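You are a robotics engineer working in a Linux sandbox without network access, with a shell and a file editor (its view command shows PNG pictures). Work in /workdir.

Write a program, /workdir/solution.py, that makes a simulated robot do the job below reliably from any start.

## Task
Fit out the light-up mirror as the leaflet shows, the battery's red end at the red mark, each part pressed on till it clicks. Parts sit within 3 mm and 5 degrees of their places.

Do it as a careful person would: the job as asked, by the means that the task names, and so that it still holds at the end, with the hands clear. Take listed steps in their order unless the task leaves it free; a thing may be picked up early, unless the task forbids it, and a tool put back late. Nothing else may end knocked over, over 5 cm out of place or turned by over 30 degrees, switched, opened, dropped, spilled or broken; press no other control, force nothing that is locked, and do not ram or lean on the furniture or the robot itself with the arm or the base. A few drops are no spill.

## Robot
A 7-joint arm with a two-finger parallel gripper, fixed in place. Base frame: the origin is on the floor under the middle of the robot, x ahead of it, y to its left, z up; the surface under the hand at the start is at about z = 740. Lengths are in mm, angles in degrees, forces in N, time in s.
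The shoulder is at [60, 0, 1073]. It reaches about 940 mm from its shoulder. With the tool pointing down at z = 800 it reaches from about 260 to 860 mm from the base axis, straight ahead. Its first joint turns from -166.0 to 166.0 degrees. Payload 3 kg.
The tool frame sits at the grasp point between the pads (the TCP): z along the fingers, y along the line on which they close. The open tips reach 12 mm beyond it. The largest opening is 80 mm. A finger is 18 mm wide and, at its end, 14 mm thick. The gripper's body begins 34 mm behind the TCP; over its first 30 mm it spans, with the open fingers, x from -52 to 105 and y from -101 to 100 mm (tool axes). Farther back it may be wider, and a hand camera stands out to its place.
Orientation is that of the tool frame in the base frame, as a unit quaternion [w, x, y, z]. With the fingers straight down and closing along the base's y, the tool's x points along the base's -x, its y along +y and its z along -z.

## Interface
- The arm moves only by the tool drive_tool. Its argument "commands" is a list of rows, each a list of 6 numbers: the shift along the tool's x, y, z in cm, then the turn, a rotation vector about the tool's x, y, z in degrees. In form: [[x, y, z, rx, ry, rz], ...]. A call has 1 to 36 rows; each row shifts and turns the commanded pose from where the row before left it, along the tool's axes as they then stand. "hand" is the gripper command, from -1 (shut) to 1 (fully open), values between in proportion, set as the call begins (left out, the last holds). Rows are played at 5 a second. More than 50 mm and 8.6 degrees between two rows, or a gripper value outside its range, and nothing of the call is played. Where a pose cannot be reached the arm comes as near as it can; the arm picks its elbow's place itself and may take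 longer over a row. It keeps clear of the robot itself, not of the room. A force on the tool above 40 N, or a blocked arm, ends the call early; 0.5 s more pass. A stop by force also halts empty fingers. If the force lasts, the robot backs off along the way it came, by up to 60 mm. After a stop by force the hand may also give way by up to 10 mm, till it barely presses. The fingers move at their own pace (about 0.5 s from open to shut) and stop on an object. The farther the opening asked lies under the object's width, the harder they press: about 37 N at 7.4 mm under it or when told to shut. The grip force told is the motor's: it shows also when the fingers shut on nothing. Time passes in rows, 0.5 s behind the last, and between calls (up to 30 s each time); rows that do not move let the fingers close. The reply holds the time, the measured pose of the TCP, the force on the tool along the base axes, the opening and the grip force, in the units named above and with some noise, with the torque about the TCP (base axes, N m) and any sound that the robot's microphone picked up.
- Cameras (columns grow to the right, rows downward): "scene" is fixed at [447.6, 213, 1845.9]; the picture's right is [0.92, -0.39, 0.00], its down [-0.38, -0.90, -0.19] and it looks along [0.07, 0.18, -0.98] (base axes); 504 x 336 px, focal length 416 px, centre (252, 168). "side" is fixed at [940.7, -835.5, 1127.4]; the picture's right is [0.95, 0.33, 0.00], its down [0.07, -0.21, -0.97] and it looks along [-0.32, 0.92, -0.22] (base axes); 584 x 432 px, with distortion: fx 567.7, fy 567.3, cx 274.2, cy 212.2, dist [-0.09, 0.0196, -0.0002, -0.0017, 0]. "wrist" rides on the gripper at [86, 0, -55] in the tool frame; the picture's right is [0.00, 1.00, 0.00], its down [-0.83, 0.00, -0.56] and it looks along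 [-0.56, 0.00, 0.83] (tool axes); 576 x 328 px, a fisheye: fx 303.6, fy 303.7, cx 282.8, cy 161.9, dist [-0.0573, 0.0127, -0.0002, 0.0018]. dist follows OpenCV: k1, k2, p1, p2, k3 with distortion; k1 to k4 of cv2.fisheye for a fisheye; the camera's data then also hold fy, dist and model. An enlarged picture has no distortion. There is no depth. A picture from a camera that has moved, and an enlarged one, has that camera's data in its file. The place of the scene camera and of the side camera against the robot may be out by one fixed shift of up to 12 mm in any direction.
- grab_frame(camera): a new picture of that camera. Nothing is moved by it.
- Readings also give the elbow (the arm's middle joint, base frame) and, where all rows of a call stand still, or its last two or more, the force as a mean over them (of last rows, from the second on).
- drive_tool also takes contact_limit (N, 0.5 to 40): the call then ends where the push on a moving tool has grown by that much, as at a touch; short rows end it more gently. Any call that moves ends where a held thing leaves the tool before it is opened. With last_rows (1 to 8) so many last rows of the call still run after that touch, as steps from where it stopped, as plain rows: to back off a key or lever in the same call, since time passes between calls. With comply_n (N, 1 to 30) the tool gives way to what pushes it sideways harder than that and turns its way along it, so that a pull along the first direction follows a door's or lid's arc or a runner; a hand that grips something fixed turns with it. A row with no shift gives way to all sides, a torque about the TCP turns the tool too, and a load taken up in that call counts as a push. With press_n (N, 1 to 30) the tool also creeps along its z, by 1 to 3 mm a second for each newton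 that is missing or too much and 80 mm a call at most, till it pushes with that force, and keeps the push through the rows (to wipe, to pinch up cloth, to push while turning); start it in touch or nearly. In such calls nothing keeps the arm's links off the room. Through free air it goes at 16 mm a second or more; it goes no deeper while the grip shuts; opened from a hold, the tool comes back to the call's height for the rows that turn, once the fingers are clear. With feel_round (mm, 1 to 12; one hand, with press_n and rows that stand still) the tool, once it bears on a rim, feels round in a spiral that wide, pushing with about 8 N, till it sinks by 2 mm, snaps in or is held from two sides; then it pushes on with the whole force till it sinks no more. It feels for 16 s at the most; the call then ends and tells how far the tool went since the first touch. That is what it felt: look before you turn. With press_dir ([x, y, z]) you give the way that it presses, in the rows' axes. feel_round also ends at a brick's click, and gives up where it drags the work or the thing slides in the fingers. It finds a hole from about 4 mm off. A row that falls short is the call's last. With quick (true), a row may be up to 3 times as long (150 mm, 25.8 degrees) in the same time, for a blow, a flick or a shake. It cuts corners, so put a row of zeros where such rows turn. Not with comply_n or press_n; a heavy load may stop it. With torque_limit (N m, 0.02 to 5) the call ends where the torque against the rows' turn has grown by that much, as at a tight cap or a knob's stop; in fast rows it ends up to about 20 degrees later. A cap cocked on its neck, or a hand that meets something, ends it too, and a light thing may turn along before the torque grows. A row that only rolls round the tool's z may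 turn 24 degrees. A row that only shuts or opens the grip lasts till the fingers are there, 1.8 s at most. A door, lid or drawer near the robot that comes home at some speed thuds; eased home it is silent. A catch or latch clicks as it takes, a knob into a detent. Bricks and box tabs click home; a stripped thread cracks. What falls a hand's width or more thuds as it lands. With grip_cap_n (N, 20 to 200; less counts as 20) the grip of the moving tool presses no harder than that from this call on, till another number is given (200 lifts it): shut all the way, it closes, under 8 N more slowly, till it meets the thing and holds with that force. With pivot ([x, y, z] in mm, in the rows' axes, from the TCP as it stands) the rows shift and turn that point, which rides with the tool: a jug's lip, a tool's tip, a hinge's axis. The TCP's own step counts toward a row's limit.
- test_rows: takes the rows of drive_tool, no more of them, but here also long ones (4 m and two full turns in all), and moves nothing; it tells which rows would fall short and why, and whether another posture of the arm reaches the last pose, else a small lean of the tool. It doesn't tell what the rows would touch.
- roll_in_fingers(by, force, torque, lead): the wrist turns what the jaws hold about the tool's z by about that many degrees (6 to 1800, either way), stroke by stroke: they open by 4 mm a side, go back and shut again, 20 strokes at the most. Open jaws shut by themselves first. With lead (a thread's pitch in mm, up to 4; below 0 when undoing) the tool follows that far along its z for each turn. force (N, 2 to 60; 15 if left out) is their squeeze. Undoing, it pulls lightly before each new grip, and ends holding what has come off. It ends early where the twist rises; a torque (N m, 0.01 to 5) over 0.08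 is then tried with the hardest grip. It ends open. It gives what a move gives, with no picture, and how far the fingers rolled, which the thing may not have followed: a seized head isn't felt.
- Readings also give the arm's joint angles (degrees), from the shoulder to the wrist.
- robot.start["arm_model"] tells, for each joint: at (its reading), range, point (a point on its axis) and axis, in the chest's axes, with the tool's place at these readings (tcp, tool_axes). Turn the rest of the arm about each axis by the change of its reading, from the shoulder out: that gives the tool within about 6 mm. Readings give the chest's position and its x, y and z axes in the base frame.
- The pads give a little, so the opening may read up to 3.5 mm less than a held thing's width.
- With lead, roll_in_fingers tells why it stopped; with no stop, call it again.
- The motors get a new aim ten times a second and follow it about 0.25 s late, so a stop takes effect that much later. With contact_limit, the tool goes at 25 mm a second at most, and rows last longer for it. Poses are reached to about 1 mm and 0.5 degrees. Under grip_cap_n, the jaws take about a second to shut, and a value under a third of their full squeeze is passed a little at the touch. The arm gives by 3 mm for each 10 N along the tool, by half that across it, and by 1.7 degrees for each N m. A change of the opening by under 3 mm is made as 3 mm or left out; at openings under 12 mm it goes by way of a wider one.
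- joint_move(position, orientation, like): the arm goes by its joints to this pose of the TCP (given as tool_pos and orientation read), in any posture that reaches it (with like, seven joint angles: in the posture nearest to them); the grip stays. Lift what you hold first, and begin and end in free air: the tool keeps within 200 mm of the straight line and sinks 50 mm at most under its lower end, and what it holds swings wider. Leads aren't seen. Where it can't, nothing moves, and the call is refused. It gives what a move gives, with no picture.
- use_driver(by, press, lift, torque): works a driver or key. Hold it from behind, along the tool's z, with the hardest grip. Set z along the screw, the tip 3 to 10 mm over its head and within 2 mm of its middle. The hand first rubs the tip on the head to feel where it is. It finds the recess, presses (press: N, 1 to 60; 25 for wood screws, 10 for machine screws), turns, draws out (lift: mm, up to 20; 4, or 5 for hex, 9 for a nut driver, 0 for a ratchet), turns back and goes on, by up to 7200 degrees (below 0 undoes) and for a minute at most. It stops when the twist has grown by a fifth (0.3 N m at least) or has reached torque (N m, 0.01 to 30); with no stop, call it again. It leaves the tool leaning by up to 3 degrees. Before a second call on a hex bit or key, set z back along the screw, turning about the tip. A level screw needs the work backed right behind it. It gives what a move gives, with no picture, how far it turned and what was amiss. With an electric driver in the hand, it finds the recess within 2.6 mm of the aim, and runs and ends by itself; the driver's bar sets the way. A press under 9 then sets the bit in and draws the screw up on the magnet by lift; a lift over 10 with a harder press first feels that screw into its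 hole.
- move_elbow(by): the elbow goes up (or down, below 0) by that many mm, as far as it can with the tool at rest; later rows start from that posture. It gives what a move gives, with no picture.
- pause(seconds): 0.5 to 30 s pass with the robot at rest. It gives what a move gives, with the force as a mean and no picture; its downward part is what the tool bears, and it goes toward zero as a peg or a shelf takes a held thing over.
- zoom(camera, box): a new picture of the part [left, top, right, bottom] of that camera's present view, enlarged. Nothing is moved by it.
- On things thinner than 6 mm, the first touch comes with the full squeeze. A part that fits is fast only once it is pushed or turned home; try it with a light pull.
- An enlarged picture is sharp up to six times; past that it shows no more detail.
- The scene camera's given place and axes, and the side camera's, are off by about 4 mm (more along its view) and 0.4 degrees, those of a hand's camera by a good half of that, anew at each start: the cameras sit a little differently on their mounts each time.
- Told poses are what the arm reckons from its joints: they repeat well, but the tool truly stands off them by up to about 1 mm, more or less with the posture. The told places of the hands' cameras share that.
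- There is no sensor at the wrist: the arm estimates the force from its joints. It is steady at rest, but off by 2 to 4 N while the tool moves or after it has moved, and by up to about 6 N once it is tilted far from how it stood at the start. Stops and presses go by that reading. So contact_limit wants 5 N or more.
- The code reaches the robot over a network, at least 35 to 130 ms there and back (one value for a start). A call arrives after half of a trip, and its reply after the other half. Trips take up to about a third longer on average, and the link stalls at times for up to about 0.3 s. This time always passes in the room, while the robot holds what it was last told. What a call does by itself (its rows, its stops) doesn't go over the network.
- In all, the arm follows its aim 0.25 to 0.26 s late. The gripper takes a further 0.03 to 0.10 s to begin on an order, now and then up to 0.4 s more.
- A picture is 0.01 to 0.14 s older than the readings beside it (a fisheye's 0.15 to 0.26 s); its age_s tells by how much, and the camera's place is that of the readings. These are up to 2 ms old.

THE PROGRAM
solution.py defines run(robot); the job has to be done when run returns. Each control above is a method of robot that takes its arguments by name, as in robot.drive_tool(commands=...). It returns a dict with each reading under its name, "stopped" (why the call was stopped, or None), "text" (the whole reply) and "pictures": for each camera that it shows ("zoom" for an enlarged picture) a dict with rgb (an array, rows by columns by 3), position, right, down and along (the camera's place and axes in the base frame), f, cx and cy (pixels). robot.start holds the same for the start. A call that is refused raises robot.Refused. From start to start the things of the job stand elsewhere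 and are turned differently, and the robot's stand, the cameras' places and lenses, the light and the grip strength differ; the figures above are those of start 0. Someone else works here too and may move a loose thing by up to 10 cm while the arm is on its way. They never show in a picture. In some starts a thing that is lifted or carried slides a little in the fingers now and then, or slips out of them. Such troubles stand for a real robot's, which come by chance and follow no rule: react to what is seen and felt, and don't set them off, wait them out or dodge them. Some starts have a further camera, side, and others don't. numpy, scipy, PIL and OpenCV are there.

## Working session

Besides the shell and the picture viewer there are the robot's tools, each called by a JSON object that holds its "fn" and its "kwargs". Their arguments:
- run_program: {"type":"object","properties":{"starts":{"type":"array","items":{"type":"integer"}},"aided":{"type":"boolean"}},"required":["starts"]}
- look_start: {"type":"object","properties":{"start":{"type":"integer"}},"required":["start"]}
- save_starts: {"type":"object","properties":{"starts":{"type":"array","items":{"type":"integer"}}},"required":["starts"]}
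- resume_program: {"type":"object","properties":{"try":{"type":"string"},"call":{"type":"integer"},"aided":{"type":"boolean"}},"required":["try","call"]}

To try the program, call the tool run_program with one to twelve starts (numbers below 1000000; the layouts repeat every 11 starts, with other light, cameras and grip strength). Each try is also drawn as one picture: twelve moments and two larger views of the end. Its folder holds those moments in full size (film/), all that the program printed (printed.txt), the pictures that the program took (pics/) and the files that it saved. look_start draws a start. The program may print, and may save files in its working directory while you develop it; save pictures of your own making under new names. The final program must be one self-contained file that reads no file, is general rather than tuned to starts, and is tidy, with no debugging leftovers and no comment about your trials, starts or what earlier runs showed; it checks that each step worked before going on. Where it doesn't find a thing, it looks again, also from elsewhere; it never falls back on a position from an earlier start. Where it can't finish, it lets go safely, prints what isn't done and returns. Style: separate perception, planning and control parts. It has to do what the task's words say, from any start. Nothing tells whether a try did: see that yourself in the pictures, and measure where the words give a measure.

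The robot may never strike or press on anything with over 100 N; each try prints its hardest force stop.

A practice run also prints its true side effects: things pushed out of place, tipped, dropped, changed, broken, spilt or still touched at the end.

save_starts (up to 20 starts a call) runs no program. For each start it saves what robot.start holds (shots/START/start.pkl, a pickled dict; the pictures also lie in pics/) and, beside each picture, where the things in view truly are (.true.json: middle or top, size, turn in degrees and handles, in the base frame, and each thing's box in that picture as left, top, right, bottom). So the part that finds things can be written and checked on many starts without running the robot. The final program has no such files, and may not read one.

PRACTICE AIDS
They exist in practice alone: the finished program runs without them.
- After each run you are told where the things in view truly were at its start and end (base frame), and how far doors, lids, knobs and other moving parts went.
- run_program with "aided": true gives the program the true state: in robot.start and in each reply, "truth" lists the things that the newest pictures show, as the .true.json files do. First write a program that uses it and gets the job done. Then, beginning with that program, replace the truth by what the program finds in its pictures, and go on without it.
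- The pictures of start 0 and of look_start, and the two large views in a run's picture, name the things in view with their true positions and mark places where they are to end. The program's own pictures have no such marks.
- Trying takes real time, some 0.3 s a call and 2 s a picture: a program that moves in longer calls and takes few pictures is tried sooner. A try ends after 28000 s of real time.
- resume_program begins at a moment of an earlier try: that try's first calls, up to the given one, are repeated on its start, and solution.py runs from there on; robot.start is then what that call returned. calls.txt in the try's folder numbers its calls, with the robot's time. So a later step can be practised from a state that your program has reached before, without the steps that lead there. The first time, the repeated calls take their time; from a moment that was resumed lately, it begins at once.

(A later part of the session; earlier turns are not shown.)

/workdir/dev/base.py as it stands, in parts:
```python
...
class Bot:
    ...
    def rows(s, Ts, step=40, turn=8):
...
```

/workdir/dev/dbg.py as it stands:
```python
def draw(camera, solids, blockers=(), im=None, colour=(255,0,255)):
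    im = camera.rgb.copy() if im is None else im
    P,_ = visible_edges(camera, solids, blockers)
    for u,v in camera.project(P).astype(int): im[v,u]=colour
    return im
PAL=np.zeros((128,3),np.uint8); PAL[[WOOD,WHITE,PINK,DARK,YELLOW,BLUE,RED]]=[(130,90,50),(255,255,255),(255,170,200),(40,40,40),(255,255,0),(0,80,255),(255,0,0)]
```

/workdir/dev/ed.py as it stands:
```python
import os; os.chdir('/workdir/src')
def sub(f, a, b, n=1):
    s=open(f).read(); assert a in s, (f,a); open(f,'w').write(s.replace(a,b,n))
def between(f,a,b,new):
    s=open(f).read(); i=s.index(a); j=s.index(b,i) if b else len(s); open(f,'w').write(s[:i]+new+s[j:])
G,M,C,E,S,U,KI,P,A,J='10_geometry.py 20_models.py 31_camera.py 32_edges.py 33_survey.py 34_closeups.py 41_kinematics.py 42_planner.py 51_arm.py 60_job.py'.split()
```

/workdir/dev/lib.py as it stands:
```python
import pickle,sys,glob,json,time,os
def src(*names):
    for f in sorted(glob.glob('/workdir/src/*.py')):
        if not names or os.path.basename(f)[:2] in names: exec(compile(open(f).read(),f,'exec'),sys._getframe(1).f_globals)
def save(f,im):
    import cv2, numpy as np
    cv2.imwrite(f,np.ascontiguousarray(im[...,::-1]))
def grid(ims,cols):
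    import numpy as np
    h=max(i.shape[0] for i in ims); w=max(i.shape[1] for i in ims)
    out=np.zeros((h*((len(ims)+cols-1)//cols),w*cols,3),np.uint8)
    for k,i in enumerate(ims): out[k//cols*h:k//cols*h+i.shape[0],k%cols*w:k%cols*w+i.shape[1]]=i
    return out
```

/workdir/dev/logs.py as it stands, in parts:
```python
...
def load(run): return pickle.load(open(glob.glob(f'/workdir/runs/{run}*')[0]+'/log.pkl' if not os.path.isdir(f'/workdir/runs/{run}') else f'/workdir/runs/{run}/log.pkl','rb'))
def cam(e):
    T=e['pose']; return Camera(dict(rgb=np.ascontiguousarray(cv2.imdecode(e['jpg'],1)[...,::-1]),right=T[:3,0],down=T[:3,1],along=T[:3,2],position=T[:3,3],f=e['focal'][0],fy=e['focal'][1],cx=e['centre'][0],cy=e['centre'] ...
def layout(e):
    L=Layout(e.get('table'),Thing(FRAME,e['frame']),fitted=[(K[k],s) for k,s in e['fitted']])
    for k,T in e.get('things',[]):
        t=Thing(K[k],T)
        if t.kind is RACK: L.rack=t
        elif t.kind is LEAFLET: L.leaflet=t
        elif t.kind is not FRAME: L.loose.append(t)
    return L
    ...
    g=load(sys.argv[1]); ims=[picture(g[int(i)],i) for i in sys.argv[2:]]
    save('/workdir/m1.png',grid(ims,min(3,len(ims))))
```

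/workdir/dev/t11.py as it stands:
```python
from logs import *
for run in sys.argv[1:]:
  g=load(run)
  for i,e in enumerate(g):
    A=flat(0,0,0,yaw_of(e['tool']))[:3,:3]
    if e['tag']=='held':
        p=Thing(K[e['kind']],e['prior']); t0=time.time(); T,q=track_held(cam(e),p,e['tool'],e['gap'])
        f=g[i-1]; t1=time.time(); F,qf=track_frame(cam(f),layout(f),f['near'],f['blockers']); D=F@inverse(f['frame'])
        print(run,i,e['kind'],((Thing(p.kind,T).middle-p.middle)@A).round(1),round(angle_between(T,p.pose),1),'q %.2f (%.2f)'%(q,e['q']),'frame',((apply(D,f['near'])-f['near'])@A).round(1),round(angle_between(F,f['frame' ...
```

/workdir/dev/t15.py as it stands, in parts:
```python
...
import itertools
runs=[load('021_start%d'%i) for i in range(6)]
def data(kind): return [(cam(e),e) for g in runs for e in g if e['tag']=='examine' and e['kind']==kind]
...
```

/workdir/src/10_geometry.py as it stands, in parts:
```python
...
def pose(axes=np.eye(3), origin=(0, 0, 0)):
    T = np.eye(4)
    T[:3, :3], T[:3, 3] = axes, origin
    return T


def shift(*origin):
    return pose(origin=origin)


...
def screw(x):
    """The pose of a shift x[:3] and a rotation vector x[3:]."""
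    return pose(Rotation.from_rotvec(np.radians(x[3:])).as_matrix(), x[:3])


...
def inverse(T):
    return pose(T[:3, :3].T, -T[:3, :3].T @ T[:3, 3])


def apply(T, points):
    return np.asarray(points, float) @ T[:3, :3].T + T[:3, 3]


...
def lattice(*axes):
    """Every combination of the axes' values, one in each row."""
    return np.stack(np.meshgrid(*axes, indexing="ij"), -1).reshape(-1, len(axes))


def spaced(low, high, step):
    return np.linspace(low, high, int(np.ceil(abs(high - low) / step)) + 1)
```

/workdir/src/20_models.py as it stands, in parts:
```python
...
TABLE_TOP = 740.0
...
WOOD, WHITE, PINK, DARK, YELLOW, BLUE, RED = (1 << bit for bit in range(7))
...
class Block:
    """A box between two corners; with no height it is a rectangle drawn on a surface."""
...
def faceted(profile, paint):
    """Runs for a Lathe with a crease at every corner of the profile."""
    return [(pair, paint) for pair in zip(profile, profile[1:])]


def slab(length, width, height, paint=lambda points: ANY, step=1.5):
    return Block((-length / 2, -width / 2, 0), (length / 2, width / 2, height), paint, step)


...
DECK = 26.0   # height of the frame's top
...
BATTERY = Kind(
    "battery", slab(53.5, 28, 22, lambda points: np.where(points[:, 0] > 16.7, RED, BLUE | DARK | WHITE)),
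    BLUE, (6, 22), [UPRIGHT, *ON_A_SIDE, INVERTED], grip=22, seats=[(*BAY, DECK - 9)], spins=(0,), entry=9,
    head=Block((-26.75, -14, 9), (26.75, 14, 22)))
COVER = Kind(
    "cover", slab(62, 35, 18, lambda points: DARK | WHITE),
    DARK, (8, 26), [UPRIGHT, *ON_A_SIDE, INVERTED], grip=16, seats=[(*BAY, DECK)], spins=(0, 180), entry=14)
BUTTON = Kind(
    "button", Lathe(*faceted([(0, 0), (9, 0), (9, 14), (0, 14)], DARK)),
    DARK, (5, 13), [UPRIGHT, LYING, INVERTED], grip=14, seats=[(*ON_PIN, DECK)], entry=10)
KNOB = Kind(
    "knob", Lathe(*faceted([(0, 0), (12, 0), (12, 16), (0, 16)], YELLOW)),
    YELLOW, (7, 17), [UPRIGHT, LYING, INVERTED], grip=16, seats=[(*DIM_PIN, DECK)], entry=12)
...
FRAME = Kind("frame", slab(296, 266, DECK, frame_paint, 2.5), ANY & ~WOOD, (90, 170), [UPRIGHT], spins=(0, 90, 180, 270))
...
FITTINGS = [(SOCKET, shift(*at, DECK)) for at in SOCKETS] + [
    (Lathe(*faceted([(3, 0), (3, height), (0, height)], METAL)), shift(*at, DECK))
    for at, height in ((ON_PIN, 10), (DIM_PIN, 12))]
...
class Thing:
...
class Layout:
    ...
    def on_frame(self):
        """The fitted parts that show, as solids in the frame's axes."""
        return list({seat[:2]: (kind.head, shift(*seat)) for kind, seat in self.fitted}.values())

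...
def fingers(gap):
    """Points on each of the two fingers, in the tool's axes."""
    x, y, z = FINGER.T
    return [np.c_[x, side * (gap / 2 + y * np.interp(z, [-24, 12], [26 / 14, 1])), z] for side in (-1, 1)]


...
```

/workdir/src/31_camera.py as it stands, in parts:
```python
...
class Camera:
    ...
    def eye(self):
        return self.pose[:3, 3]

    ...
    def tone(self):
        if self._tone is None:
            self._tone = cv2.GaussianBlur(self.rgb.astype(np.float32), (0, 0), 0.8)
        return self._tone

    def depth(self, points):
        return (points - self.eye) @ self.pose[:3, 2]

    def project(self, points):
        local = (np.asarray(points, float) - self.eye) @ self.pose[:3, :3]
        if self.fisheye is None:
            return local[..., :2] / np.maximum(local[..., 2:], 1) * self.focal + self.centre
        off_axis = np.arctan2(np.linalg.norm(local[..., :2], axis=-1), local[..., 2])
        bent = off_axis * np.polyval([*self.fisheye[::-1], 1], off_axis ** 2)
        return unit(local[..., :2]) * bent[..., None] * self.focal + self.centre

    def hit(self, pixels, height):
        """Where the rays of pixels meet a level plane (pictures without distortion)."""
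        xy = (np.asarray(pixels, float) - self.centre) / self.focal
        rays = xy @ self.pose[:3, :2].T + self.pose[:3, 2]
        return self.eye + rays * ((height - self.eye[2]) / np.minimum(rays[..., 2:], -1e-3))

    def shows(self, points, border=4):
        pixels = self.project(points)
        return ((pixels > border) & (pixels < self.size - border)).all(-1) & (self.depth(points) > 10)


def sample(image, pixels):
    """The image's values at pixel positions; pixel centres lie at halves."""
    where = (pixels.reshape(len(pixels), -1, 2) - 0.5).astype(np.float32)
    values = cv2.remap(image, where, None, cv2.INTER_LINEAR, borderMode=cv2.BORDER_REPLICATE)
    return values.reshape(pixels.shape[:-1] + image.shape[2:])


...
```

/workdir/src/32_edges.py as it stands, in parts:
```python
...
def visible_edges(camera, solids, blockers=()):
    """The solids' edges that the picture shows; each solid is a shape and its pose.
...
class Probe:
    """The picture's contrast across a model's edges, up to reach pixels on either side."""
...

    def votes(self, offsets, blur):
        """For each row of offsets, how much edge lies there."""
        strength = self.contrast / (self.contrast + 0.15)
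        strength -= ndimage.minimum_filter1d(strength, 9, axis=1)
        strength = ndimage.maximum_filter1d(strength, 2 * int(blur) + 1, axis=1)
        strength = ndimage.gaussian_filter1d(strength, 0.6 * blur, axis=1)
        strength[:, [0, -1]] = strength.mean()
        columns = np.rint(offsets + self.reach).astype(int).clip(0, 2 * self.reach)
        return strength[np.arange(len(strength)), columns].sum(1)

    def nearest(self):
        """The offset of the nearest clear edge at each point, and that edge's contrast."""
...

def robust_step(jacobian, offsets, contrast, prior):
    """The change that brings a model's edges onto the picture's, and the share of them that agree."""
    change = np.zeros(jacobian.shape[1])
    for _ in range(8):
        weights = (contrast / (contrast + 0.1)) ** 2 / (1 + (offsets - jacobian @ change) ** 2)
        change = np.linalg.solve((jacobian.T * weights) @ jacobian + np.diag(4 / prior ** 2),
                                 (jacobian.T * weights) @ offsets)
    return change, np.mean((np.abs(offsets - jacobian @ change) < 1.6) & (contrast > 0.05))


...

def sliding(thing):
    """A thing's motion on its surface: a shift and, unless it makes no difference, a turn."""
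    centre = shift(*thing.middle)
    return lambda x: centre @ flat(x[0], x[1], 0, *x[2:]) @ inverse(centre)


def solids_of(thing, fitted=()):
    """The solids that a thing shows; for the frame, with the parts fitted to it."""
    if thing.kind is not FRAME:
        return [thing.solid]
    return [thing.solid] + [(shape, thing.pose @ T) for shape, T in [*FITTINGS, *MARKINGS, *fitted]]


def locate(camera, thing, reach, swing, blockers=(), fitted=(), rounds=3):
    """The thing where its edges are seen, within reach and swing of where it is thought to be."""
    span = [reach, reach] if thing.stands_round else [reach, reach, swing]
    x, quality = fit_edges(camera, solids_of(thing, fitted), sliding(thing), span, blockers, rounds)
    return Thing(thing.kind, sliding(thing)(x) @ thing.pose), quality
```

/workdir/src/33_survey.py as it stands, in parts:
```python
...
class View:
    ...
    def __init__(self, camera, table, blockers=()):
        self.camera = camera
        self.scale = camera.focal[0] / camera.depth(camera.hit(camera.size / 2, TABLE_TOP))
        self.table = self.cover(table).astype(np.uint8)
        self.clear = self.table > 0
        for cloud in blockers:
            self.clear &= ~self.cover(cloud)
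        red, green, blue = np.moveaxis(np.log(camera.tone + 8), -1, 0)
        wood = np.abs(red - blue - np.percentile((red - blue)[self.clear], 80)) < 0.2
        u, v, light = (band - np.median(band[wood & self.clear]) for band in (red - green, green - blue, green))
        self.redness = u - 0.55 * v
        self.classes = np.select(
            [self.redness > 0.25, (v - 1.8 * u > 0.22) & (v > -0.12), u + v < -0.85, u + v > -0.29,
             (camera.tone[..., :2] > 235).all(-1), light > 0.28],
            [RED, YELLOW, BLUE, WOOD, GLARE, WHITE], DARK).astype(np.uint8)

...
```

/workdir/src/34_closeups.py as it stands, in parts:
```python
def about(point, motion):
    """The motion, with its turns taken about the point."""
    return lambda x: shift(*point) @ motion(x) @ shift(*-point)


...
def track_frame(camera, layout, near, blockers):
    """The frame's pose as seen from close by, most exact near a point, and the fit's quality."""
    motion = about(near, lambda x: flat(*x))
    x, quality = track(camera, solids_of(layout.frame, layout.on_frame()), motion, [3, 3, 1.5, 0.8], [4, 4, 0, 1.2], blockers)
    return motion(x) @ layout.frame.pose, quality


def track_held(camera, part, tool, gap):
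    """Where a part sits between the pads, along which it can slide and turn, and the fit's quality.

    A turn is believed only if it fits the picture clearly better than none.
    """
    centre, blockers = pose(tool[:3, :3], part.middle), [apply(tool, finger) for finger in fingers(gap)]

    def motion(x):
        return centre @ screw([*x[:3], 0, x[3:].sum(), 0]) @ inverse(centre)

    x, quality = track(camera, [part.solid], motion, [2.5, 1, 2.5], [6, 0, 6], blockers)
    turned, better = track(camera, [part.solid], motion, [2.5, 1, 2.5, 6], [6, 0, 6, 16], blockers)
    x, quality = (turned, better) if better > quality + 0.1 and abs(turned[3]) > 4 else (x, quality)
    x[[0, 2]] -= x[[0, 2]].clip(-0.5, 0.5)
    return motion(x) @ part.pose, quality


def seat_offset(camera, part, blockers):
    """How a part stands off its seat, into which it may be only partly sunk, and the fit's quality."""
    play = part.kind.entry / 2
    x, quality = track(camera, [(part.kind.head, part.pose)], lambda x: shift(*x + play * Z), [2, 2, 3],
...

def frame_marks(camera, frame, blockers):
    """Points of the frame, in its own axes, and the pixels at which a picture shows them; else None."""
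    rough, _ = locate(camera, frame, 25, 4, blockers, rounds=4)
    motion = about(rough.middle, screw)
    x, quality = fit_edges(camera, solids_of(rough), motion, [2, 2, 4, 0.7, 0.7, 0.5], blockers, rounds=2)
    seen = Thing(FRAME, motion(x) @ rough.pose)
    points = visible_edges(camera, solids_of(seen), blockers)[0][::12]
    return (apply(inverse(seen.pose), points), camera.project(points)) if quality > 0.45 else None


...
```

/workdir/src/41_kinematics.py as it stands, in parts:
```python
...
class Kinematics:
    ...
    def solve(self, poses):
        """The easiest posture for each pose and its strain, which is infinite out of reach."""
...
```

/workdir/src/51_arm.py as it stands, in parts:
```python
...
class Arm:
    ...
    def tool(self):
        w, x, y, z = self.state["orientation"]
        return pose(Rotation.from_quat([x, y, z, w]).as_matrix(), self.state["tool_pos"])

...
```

```bash
cd /workdir/dev && python - <<'E'
from ed import *
sub(M,'slab(53.5, 28, 22,','slab(53.5, 27.6, 22,')
sub(M,'Block((-26.75, -14, 9), (26.75, 14, 22))','Block((-26.75, -13.8, 9), (26.75, 13.8, 22))')
sub(M,'slab(62, 35, 18,','slab(61, 35, 17.7,')
sub(M,'faceted([(0, 0), (9, 0), (9, 14), (0, 14)], DARK)','faceted([(0, 0), (9, 0), (9, 13), (8, 14), (0, 14)], DARK)')
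sub(M,'faceted([(0, 0), (12, 0), (12, 16), (0, 16)], YELLOW)','faceted([(0, 0), (11.85, 0), (11.85, 15), (10.85, 16), (0, 16)], YELLOW)')
between(E,'def robust_step','def sliding(thing):','''def robust_step(jacobian, offsets, contrast, span):
    """The change that brings a model's edges onto the picture's."""
    change = np.zeros(jacobian.shape[1])
    for _ in range(8):
        weights = (contrast / (contrast + 0.1)) ** 2 / (1 + (offsets - jacobian @ change) ** 2)
        change = np.linalg.solve((jacobian.T * weights) @ jacobian + np.diag(4 / span ** 2),
                                 (jacobian.T * weights) @ offsets)
    return change


def edge_rates(camera, solids, motion, x, blockers):
    """The visible edges after motion(x), their tangents, and how fast their pixels move with x."""
    moved = motion(x)
    points, tangents = visible_edges(camera, [(shape, moved @ T) for shape, T in solids], blockers)
    nudged = [camera.project(apply(motion(x + step) @ inverse(moved), points)) for step in 0.02 * np.eye(len(x))]
    return points, tangents, (np.stack(nudged, -1) - camera.project(points)[..., None]) / 0.02


def fit_edges(camera, solids, motion, span, blockers=(), rounds=3):
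    """Finds how solids have moved: the x, each within its span, for which motion(x) fits best.

    Returns x and its quality, the share of the visible edges that the picture bears out.
    """
    span = np.array(span, float)
    x, quality, count = np.zeros(len(span)), 0.0, {2: 21, 3: 13, 4: 9, 5: 7, 6: 5}[len(span)]
    grid = lattice(*[np.linspace(-1, 1, count)] * len(span))
    for stage in range(rounds + 2):
        points, tangents, rates = edge_rates(camera, solids, motion, x, blockers)
        if len(points) < 12:
            return x, 0.0
        if stage < rounds:
            points, tangents, rates = (rows[::len(rates) // 500 + 1] for rows in (points, tangents, rates))
            window = span * 0.4 ** stage
            reach = np.percentile((np.linalg.norm(rates, axis=1) * window).sum(1), 80)
            probe = Probe(camera, points, tangents, np.clip(reach, 4, 120))
            jacobian = probe.normal_part(rates)
            blur = max(1.0, np.median(np.abs(jacobian * window).sum(1)) / (count - 1))
            x = x + window * grid[probe.votes((grid * window) @ jacobian.T, blur).argmax()]
        else:
            probe = Probe(camera, points, tangents, 4)
            jacobian, (offsets, contrast) = probe.normal_part(rates), probe.nearest()
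            change = robust_step(jacobian, offsets, contrast, span)
            tolerance = np.clip(0.3 * camera.scale_at(points), 1.6, 2.2)
            x, quality = x + change, np.mean((np.abs(offsets - jacobian @ change) < tolerance) & (contrast > 0.05))
    return x, quality


def tempered(x, jacobian, spread):
    """Draws x towards zero in the ways that edges tell poorly; a clear change loosens that pull."""
    information, believed = 64 * jacobian.T @ jacobian / max(len(jacobian), 1), 0 * x
    for _ in range(4):
        variance = spread ** 2 * (1 + np.mean((believed / spread) ** 2))
        believed = np.linalg.solve(information + np.diag(1 / variance), information @ x)
    return believed


def track(camera, solids, motion, spread, reach, blockers):
    """Like fit_edges for solids that are usually off by the spread, and now and then by up to the reach."""
    def fit(start, rounds):
        x, quality = fit_edges(camera, solids, lambda x: motion(start + x), 4 * spread, blockers, rounds)
        return start + x, quality

    spread = np.array(spread, float)
    x, quality = fit(0 * spread, 3)
    if quality < 0.7:
        starts = lattice(*[spaced(-far, far, 6 * near) for near, far in zip(spread, reach)])
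        other, better = max((fit(start, 2) for start in starts), key=lambda entry: entry[1])
        x = other if better > quality + 0.08 else x
    x, quality = fit(x, 2)
    points, tangents, rates = edge_rates(camera, solids, motion, x, blockers)
    if len(points):
        x = tempered(x, Probe(camera, points, tangents, 1).normal_part(rates) / camera.scale_at(points)[:, None], spread)
    return x, quality


''')
sub(E,'''    def votes(self, offsets, blur):''','''    def normal_part(self, rates):
        return np.einsum("ik,ikd->id", self.across, rates)

    def votes(self, offsets, blur):''')
sub(C,'''    def project(self, points):''','''    def scale_at(self, points):
        """Pixels per mm."""
        return self.focal[0] / self.depth(points)

    def project(self, points):''')
sub(S,'camera.focal[0] / camera.depth(camera.hit(camera.size / 2, TABLE_TOP))','camera.scale_at(camera.hit(camera.size / 2, TABLE_TOP))')
sub(U,'[3, 3, 1.5, 0.8], [4, 4, 0, 1.2], blockers)','[0.8, 0.8, 0.35, 0.2], [4, 4, 0, 1.2], blockers)')
between(U,'def track_held','def frame_marks','''def track_held(camera, part, tool, gap):
    """Where a part sits between the pads, along which it can slide and turn, and the fit's quality."""
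    centre, blockers = pose(tool[:3, :3], part.middle), [apply(tool, finger) for finger in fingers(gap)]

    def motion(x):
        return centre @ screw([*x[:3], 0, x[3], 0]) @ inverse(centre)

    x, quality = track(camera, [part.solid], motion, [0.6, 0.4, 0.6, 1.5], [7, 0, 7, 27], blockers)
    return motion(x) @ part.pose, quality


def seat_offset(camera, part, blockers):
    """How a part stands off its seat, into which it may be only partly sunk, and the fit's quality."""
    play = part.kind.entry / 2
    x, quality = track(camera, [(part.kind.head, part.pose)], lambda x: shift(*x + play * Z), [0.6, 0.6, 1.5],
                       [0, 0, play], blockers)
    return x + play * Z, quality


''')
E
sed -i "s/round(angle_between(T,p.pose),1)/round(float(Rotation.from_matrix((T@inverse(p.pose))[:3,:3]).as_rotvec(degrees=True)@A[:,1]),1)/" t11.py
python t11.py 021_start{0,1,2,3,4,5} > /tmp/o.txt; grep -v -E "lamp|globe" /tmp/o.txt | cut -c10-; grep -E "lamp|globe" /tmp/o.txt | awk 'NR%6==0' | cut -c10-
```

```text
0 72 battery [-0.   0.  -0.4] 0.7 q 0.98 (0.87) frame [-1.   0.5 -0.3] 0.1 q 0.87 (0.87) 0.1 0.2
0 75 cover [ 1.1  0.1 -0.3] -0.1 q 0.76 (0.67) frame [-0.1 -0.2 -0.2] 0.2 q 0.68 (0.67) 0.1 3.2
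0 78 button [-0.7  0.2  1. ] -0.2 q 0.98 (0.91) frame [-0.1 -0.3  0.2] 0.2 q 0.79 (0.79) 0.0 0.2
0 81 knob [-0.1  0.1  0.2] -0.1 q 0.94 (0.79) frame [0.2 0.1 0.1] 0.0 q 0.85 (0.85) 0.0 0.2
0 83 knob [-0.4  0.2  1. ] 10.8 q 0.93 (0.79) frame [0.5 0.1 0.1] 0.0 q 0.83 (0.86) 0.0 0.2
0 85 knob [0.7 0.2 0.8] 4.1 q 0.87 (0.82) frame [-0.7  0.1  0.1] 0.1 q 0.79 (0.77) 0.0 0.2
1 74 battery [-0.6  0.1 -0.1] -1.2 q 0.90 (0.87) frame [-0.1 -1.1  1.8] 0.2 q 0.81 (0.75) 0.1 2.7
1 77 cover [-1.1 -0.1 -0.4] -0.2 q 0.95 (0.95) frame [-0.6  0.5 -0.1] 0.1 q 0.76 (0.78) 0.1 0.3
1 80 button [-0.4 -0.1  0.4] -0.4 q 1.00 (0.78) frame [ 0.8 -0.4  0. ] 0.2 q 0.83 (0.81) 0.0 0.2
1 82 button [ 0.  -0.1  0.4] -0.0 q 0.96 (0.78) frame [ 0.7 -0.5  0. ] 0.2 q 0.83 (0.79) 0.0 0.2
1 85 knob [-0.7 -0.3  0.3] -0.1 q 0.94 (0.66) frame [0.2 1.3 0.2] 0.5 q 0.69 (0.67) 0.1 0.2
1 87 knob [ 0.2 -0.3  0.9] 0.7 q 0.97 (0.72) frame [0.  0.4 0.5] 0.2 q 0.71 (0.68) 0.1 2.5
2 69 battery [ 0.7 -0.1 -2.7] -0.2 q 1.00 (1.00) frame [-1.2 -1.1 -0.9] 0.2 q 0.86 (0.85) 0.1 0.2
2 71 battery [ 0.5 -0.1 -2.8] -0.3 q 1.00 (1.00) frame [-0.8 -1.3 -0.8] 0.1 q 0.85 (0.85) 0.0 0.2
2 73 battery [ 0.6 -0.2 -0.5] -0.1 q 1.00 (1.00) frame [-0.9 -1.3 -0.8] 0.1 q 0.87 (0.87) 0.0 0.2
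2 75 battery [ 0.5  0.1 -0.4] -0.1 q 1.00 (1.00) frame [-0.9 -1.3 -0.9] 0.1 q 0.88 (0.88) 0.1 0.2
2 77 battery [ 0.4 -0.2 -0.2] -0.1 q 1.00 (1.00) frame [-0.7 -1.4 -0.7] 0.0 q 0.84 (0.83) 0.1 0.2
2 80 cover [-0.5  0.2 -0. ] 0.1 q 0.91 (0.86) frame [-1.  -1.1 -0.6] 0.3 q 0.76 (0.73) 0.1 0.3
2 83 button [-4.2  0.5  1.6] 16.2 q 0.84 (1.00) frame [-0.3 -1.1 -0. ] 0.0 q 0.86 (0.83) 0.0 0.2
2 85 button [0.4 0.3 1.3] 5.0 q 0.98 (0.92) frame [0.2 1.  0.1] 0.2 q 0.80 (0.80) 0.1 0.2
2 88 knob [-0.   0.4 -0.2] -0.5 q 0.97 (0.67) frame [ 1.4  0.1 -0.5] 0.3 q 0.81 (0.77) 0.0 0.2
3 75 battery [-0.4  0.2  0.1] 0.2 q 0.96 (0.96) frame [0.5 0.5 0.3] 0.4 q 0.72 (0.70) 0.0 0.2
3 78 cover [-0.4  0.3 -0.6] 0.4 q 1.00 (0.67) frame [ 0.4 -0.1 -0.6] 0.3 q 0.86 (0.89) 0.1 0.2
3 81 button [1.7 0.2 0.8] -27.7 q 1.00 (0.91) frame [ 0.5  0.4 -0.1] 0.6 q 0.74 (0.75) 2.9 0.2
3 83 button [-0.1  0.2  0.4] 1.9 q 0.94 (0.97) frame [-1.3 -0.   0.5] 0.3 q 0.66 (0.73) 0.0 3.0
3 86 knob [1.6 0.  0.1] -27.7 q 0.96 (0.80) frame [ 1.   0.1 -0.1] 0.4 q 0.80 (0.77) 3.0 0.2
3 88 knob [ 0.3  0.6 -0.5] 1.9 q 0.96 (0.77) frame [ 1.1 -0.1  0.2] 0.4 q 0.88 (0.83) 0.0 0.4
4 76 battery [-0.9 -0.3  0.3] -1.1 q 1.00 (0.84) frame [ 0.8  0.  -0.5] 0.3 q 0.68 (0.68) 0.0 3.3
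4 79 cover [-0.7 -0.1  0.2] -0.9 q 0.77 (0.85) frame [ 2.1 -0.3 -0.8] 0.6 q 0.71 (0.66) 0.0 2.5
4 82 button [-0.5 -0.3  0.6] -0.2 q 0.96 (0.81) frame [-0.7 -0.8  0.1] 0.2 q 0.73 (0.74) 0.0 0.2
4 85 knob [ 0.4 -0.3 -0.1] -3.8 q 1.00 (0.80) frame [ 1.4 -0.7  0.1] 0.1 q 0.87 (0.88) 0.0 0.1
4 87 knob [-0.2 -0.3  0.6] 2.4 q 0.95 (0.79) frame [ 1.1 -0.8  0.2] 0.1 q 0.89 (0.89) 0.0 0.1
4 89 knob [-0.8 -0.1  1.7] 11.3 q 0.98 (0.72) frame [ 1.  -0.6  0.2] 0.1 q 0.87 (0.89) 2.7 0.1
4 91 knob [ 0.  -0.2  0.8] -0.6 q 0.93 (0.73) frame [-0.8  0.3  0.2] 0.3 q 0.79 (0.77) 0.0 0.2
4 93 knob [ 0.1 -0.1  0.6] -0.6 q 0.93 (0.76) frame [-0.7  0.4  0.1] 0.3 q 0.80 (0.79) 0.0 0.2
5 72 battery [-0.7  0.   0.2] -0.9 q 1.00 (0.74) frame [ 1.5 -0.4  1.5] 0.1 q 0.82 (0.83) 0.1 0.2
5 74 battery [ 3.  -1.7  2.6] -2.7 q 0.90 (0.74) frame [1.8 0.2 1.5] 0.0 q 0.80 (0.82) 0.1 0.2
5 76 battery [-1.   0.   0.2] -1.2 q 0.92 (0.84) frame [-0.1 -0.1  1.6] 0.0 q 0.83 (0.83) 0.1 0.2
5 78 battery [-1.  -0.1  0.3] -1.5 q 0.91 (0.88) frame [-0.2 -0.1  1.4] 0.0 q 0.81 (0.83) 0.1 0.2
5 81 cover [-0.4 -0.2  0.2] 0.1 q 0.88 (0.81) frame [-0.4  0.9 -0.3] 0.0 q 0.93 (0.93) 0.0 0.2
5 83 cover [-1.1  0.1  1.1] 7.5 q 0.95 (0.86) frame [-0.5  1.1 -0.3] 0.0 q 0.92 (0.90) 0.1 0.3
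5 85 cover [-0.3 -0.2  0.9] 0.8 q 0.84 (0.85) frame [-0.5  1.2 -0.4] 0.1 q 0.95 (0.93) 0.1 0.2
5 88 button [-0.7 -0.4  0.7] -0.5 q 1.00 (0.76) frame [-0.9 -0.7  0.2] 0.3 q 0.77 (0.79) 0.0 0.2
5 91 knob [-3.9 -0.5  0.6] 24.9 q 0.97 (0.77) frame [ 0.2  0.5 -0.1] 0.1 q 0.85 (0.82) 3.0 0.3
5 93 knob [ 0.6 -0.5  0.9] 4.0 q 0.93 (0.67) frame [-0.7 -0.9 -0. ] 0.1 q 0.72 (0.77) 0.1 0.2
0 30 lamp [0.2 0.5 0. ] 0.2 q 0.95 (0.91) frame [-0.3  0.8  0.1] 0.0 q 0.86 (0.86) 0.1 0.2
0 54 globe [-0.   0.  -0.6] -0.5 q 0.94 (0.93) frame [-0.2  0.3  0.1] 0.2 q 0.89 (0.89) 0.1 0.3
1 14 lamp [ 0.2 -0.1 -0.3] 0.1 q 0.98 (0.94) frame [ 0.4 -0.3  0.1] 0.0 q 0.84 (0.85) 0.1 0.2
1 39 lamp [ 0.1 -0.2  0.5] -0.1 q 0.90 (0.89) frame [ 1.4 -0.4  0.4] 0.1 q 0.87 (0.87) 0.1 0.3
1 63 globe [-0.2 -0.1  0.2] -1.1 q 0.90 (0.80) frame [ 0.3 -0.2  0.2] 0.0 q 0.85 (0.88) 0.1 0.4
2 21 lamp [0.3 0.1 0.3] 0.1 q 0.97 (0.94) frame [-0.1  0.2  0.1] 0.0 q 0.79 (0.79) 0.1 0.2
2 44 globe [-0.   0.  -0.2] -0.4 q 0.94 (0.84) frame [-0.4  0.2  0.2] 0.2 q 0.74 (0.76) 0.1 0.2
2 66 globe [ 0.4  0.  -0.8] -1.2 q 0.97 (0.91) frame [-0.5 -1.4 -0.1] 0.1 q 0.86 (0.87) 0.1 0.4
3 32 lamp [ 0.  -0.   0.2] 0.1 q 0.94 (0.94) frame [-1.1 -1.2  0.2] 0.1 q 0.88 (0.88) 0.1 0.3
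3 53 globe [0.1 0.3 0.2] -0.3 q 0.78 (0.71) frame [0.9 0.8 0. ] 0.2 q 0.84 (0.85) 0.1 0.2
4 10 lamp [ 0.1 -0.3  0.4] -0.0 q 0.93 (0.87) frame [-0.1 -0.4  0.3] 0.0 q 0.81 (0.81) 0.1 0.2
4 35 lamp [ 0.3 -0.1  0.1] 0.1 q 0.96 (0.95) frame [ 0.4  0.3 -0. ] 0.0 q 0.92 (0.92) 0.1 0.3
4 61 globe [-0.3 -0.3 -0.1] -0.6 q 0.95 (0.94) frame [-0.   0.1  0.3] 0.3 q 0.92 (0.92) 0.1 0.4
5 17 lamp [ 0.1 -0.3  0. ] 0.2 q 0.91 (0.90) frame [-0.3 -0.2  0.2] 0.1 q 0.87 (0.87) 0.1 0.2
5 42 globe [-0.1 -0.3 -0. ] -0.2 q 0.99 (0.98) frame [-0.2 -0.8  0.2] 0.2 q 0.71 (0.71) 0.1 0.2
5 65 globe [ 0.  -0.3 -0.3] -0.4 q 0.96 (0.94) frame [-0.5 -0.5 -0.1] 0.0 q 0.90 (0.89) 0.1 0.4
```

```bash
cd /workdir/dev && cat > t16.py <<'E'
from logs import *
ims=[]
for a in sys.argv[1:]:
    run,i=a.split(':'); e=load(run)[int(i)]; c=cam(e); L=layout(e)
    F,q=track_frame(c,L,e['near'],e['blockers'])
    big=cv2.resize(c.rgb,None,fx=1.4,fy=1.4,interpolation=cv2.INTER_CUBIC)
    for T,col in ((e['frame'],(255,0,255)),(F,(0,255,0))):
        pts,_=visible_edges(c,solids_of(Thing(FRAME,T),L.on_frame()),e['blockers'])
        for u,v in c.project(pts)*1.4: big[int(v),int(u)]=col
    cv2.putText(big,f"{a} {q:.2f}",(5,20),0,.6,(255,0,255),2); ims.append(big)
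save('/workdir/m1.png',grid(ims,min(2,len(ims))))
E
python t16.py 021_start1:73 021_start5:71 021_start4:78 021_start0:74
```

```text
(no output)
```

View /workdir/m1.png

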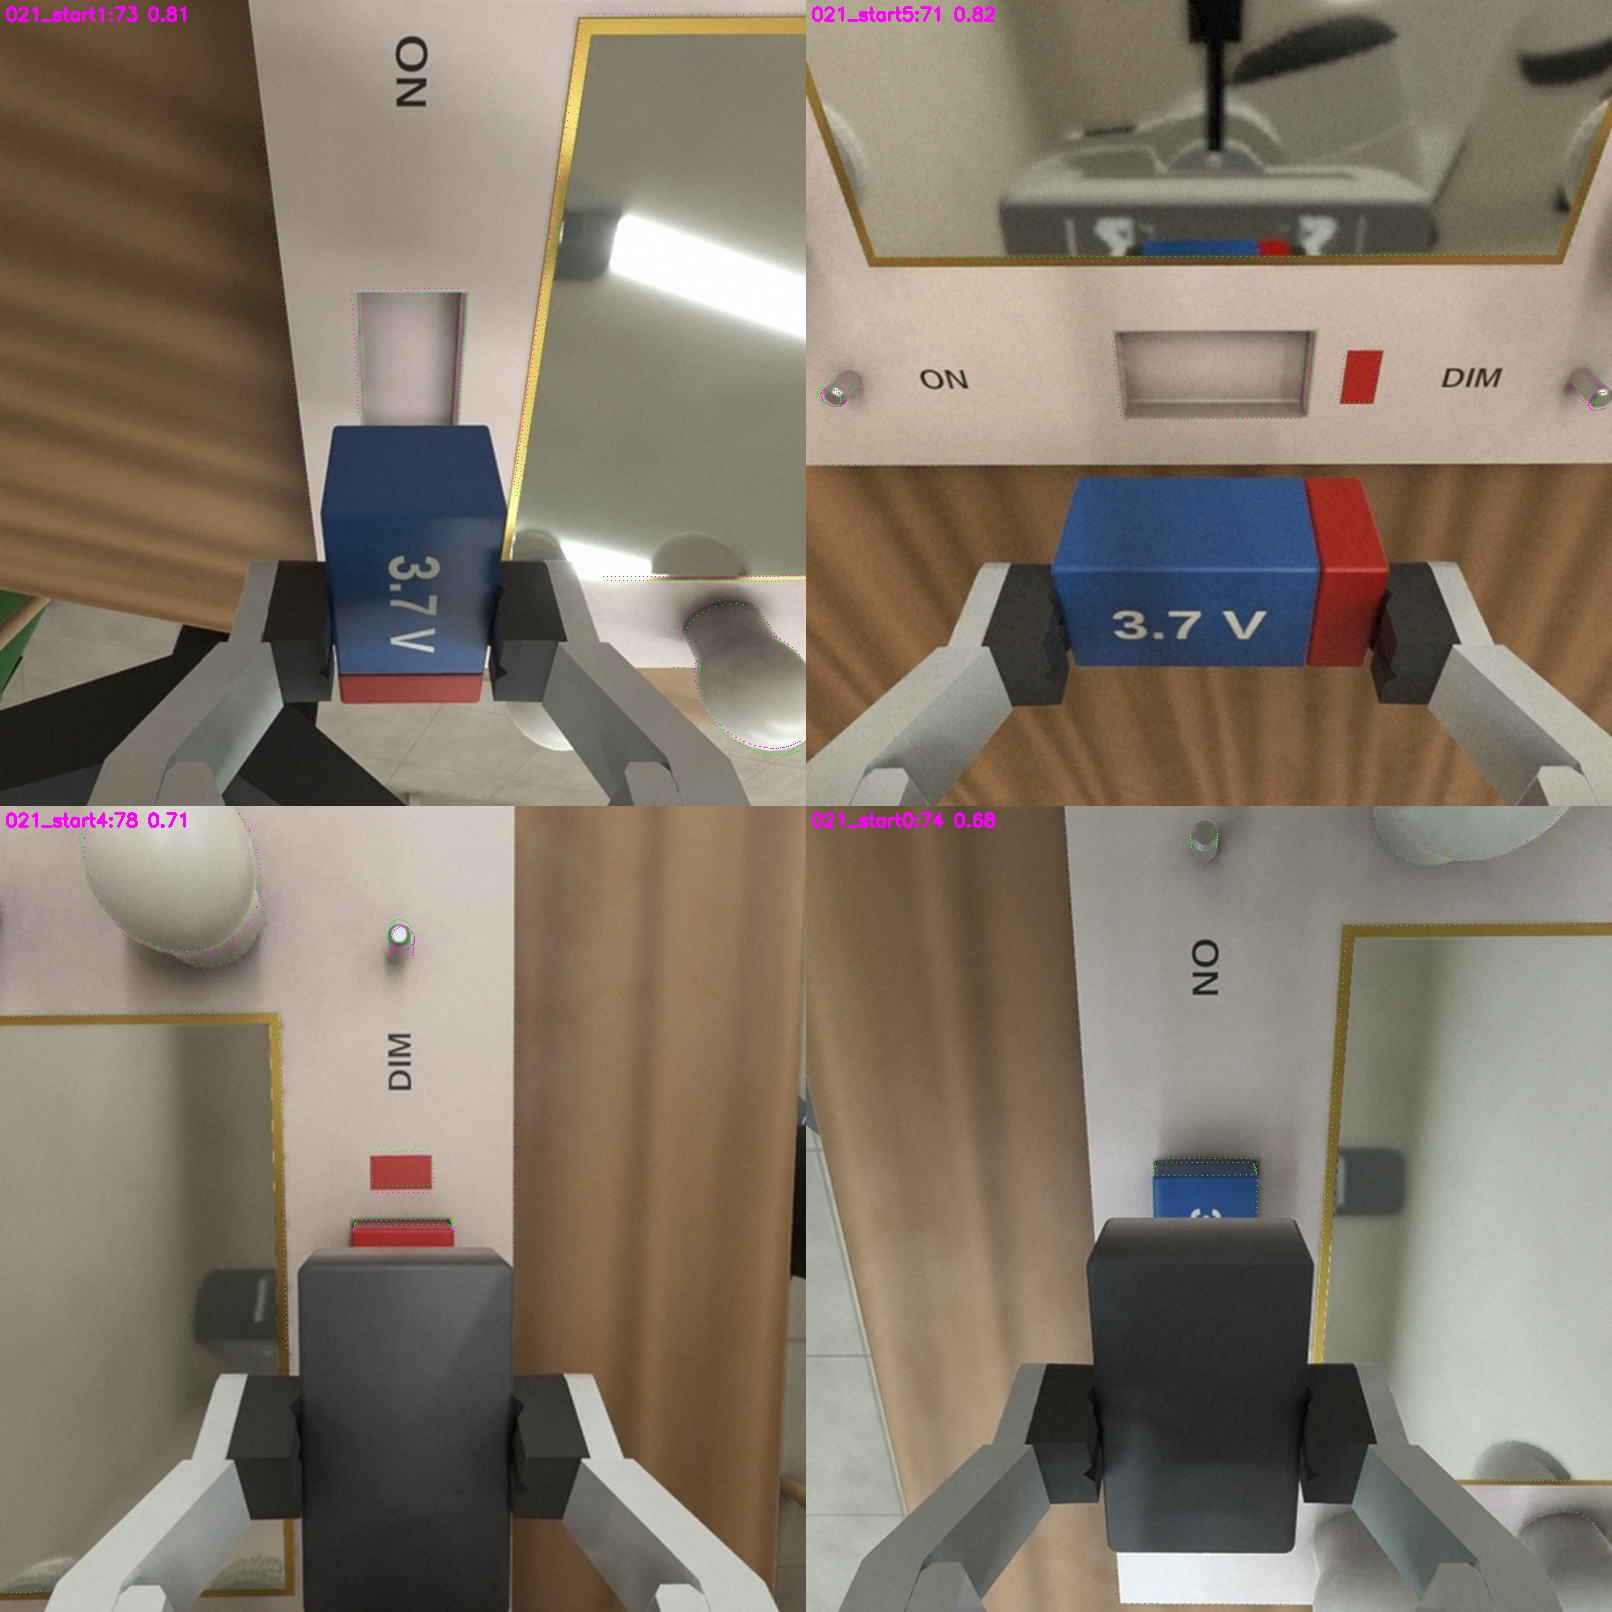

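```bash
cd /workdir/dev && cat > t17.py <<'E'
from logs import *
V=[]
for r in range(6):
    g=load('021_start%d'%r)
    for e in g:
        if e['tag']=='marks' or (e['tag']=='frame' and len(e['fitted'])<8):
            c=cam(e); L=layout(e)
            T=e['found'] if 'found' in e else locate(c,L.frame,25,4,e['blockers'],rounds=4)[0].pose
            f=Thing(FRAME,T); so=[f.solid]+[(s,T@A) for s,A in FITTINGS[:8]+L.on_frame()]
            mo=about(f.middle,screw); x,q=fit_edges(c,so,mo,[1,1,2,.3,.3,.3],e['blockers'],rounds=2)
            if q>0.7:
                gx=cv2.Sobel(c.tone,-1,1,0); gy=cv2.Sobel(c.tone,-1,0,1); G=np.sqrt((gx**2+gy**2).sum(-1))/8/(c.tone.mean(-1)+25)
                V.append((c,mo(x)@T,G/(G+0.15),e['tag']))
print(len(V))
def line(axis,values,other,zs):
    out=np.zeros((len(zs),len(values)))
    for c,T,G,tag in V:
        for i,z in enumerate(zs):
            P=np.zeros((len(values),len(other),3)); P[...,axis]=values[:,None]; P[...,1-axis]=other[None]; P[...,2]=DECK+z
            W=apply(T,P); ok=c.shows(W); ok=ok.all(0)
            if ok.sum()>3: out[i]+=sample(G,c.project(W[:,ok])).mean(1)*ok.mean()
    return out
ims=[]; zs=np.arange(-3,4.01,.2)
for name,axis,lo,hi,other in (('mirror +u',0,80,96,np.arange(-55,60,4.)),('mirror -u',0,-96,-80,np.arange(-55,60,4.)),('mirror +v',1,65,81,np.arange(-75,76,5.)),('mirror -v',1,-73,-57,np.arange(-75,76,5.)),
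   ('bay +u',0,20,36,np.arange(-110,-90,1.)),('bay -u',0,-36,-20,np.arange(-110,-90,1.)),('bay +v',1,-93,-77,np.arange(-22,22,2.)),('bay -v',1,-123,-107,np.arange(-22,22,2.)),
   ('red u',0,34,50,np.arange(-107,-93,1.)),('red +v',1,-99,-83,np.arange(38,46,.5)),('red -v',1,-117,-101,np.arange(38,46,.5))):
    vals=np.arange(lo,hi+.01,.1); o=line(axis,vals,other,zs)
    pk=(o==ndimage.maximum_filter(o,(15,9)))&(o>0.55*o.max()); print(name,[(round(vals[j],1),round(zs[i],1),round(o[i,j]/o.max(),2)) for i,j in np.argwhere(pk)])
    im=cv2.resize((o/o.max()*255).astype(np.uint8)[::-1],(483,216)); im=np.dstack([im]*3); cv2.putText(im,name,(5,20),0,.6,(255,0,255),2); ims.append(im)
save('/workdir/m1.png',grid(ims,3))
E
python t17.py | sed 's/np.float64//g'
```

```text
78
mirror +u [((88.1), (0.2), (0.97)), ((85.0), (1.2), (1.0))]
mirror -u [((-88.1), (0.4), (1.0)), ((-85.1), (1.2), (0.86))]
mirror +v [((70.2), (-1.0), (0.71)), ((72.2), (0.2), (1.0)), ((69.1), (1.2), (0.88))]
mirror -v [((-65.8), (0.8), (1.0)), ((-63.0), (1.4), (0.89)), ((-64.6), (4.0), (0.59))]
bay +u [((22.6), (-2.2), (0.66)), ((25.3), (-0.6), (0.73)), ((27.6), (-0.4), (1.0)), ((36.0), (0.0), (0.66)), ((36.0), (2.2), (0.62)), ((24.3), (4.0), (0.6))]
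bay -u [((-23.4), (-2.0), (0.65)), ((-27.5), (-0.6), (1.0)), ((-23.3), (0.6), (0.65)), ((-21.0), (1.0), (0.65)), ((-27.2), (4.0), (0.61)), ((-23.6), (4.0), (0.55))]
bay +v [((-88.9), (-1.0), (0.72)), ((-87.6), (-0.6), (0.74)), ((-85.2), (0.0), (1.0)), ((-90.5), (4.0), (0.56)), ((-88.4), (4.0), (0.57)), ((-86.5), (4.0), (0.6)), ((-84.0), (4.0), (0.61))]
bay -v [((-114.7), (-0.6), (1.0)), ((-110.6), (0.4), (0.74)), ((-108.1), (0.8), (0.69)), ((-112.6), (3.8), (0.74)), ((-109.7), (4.0), (0.63))]
red u [((37.2), (0.0), (1.0)), ((46.8), (0.0), (0.99))]
red +v [((-91.3), (-0.2), (1.0)), ((-99.0), (1.6), (0.55))]
red -v [((-101.0), (-1.8), (0.57)), ((-108.8), (0.2), (1.0)), ((-107.1), (4.0), (0.68))]
```

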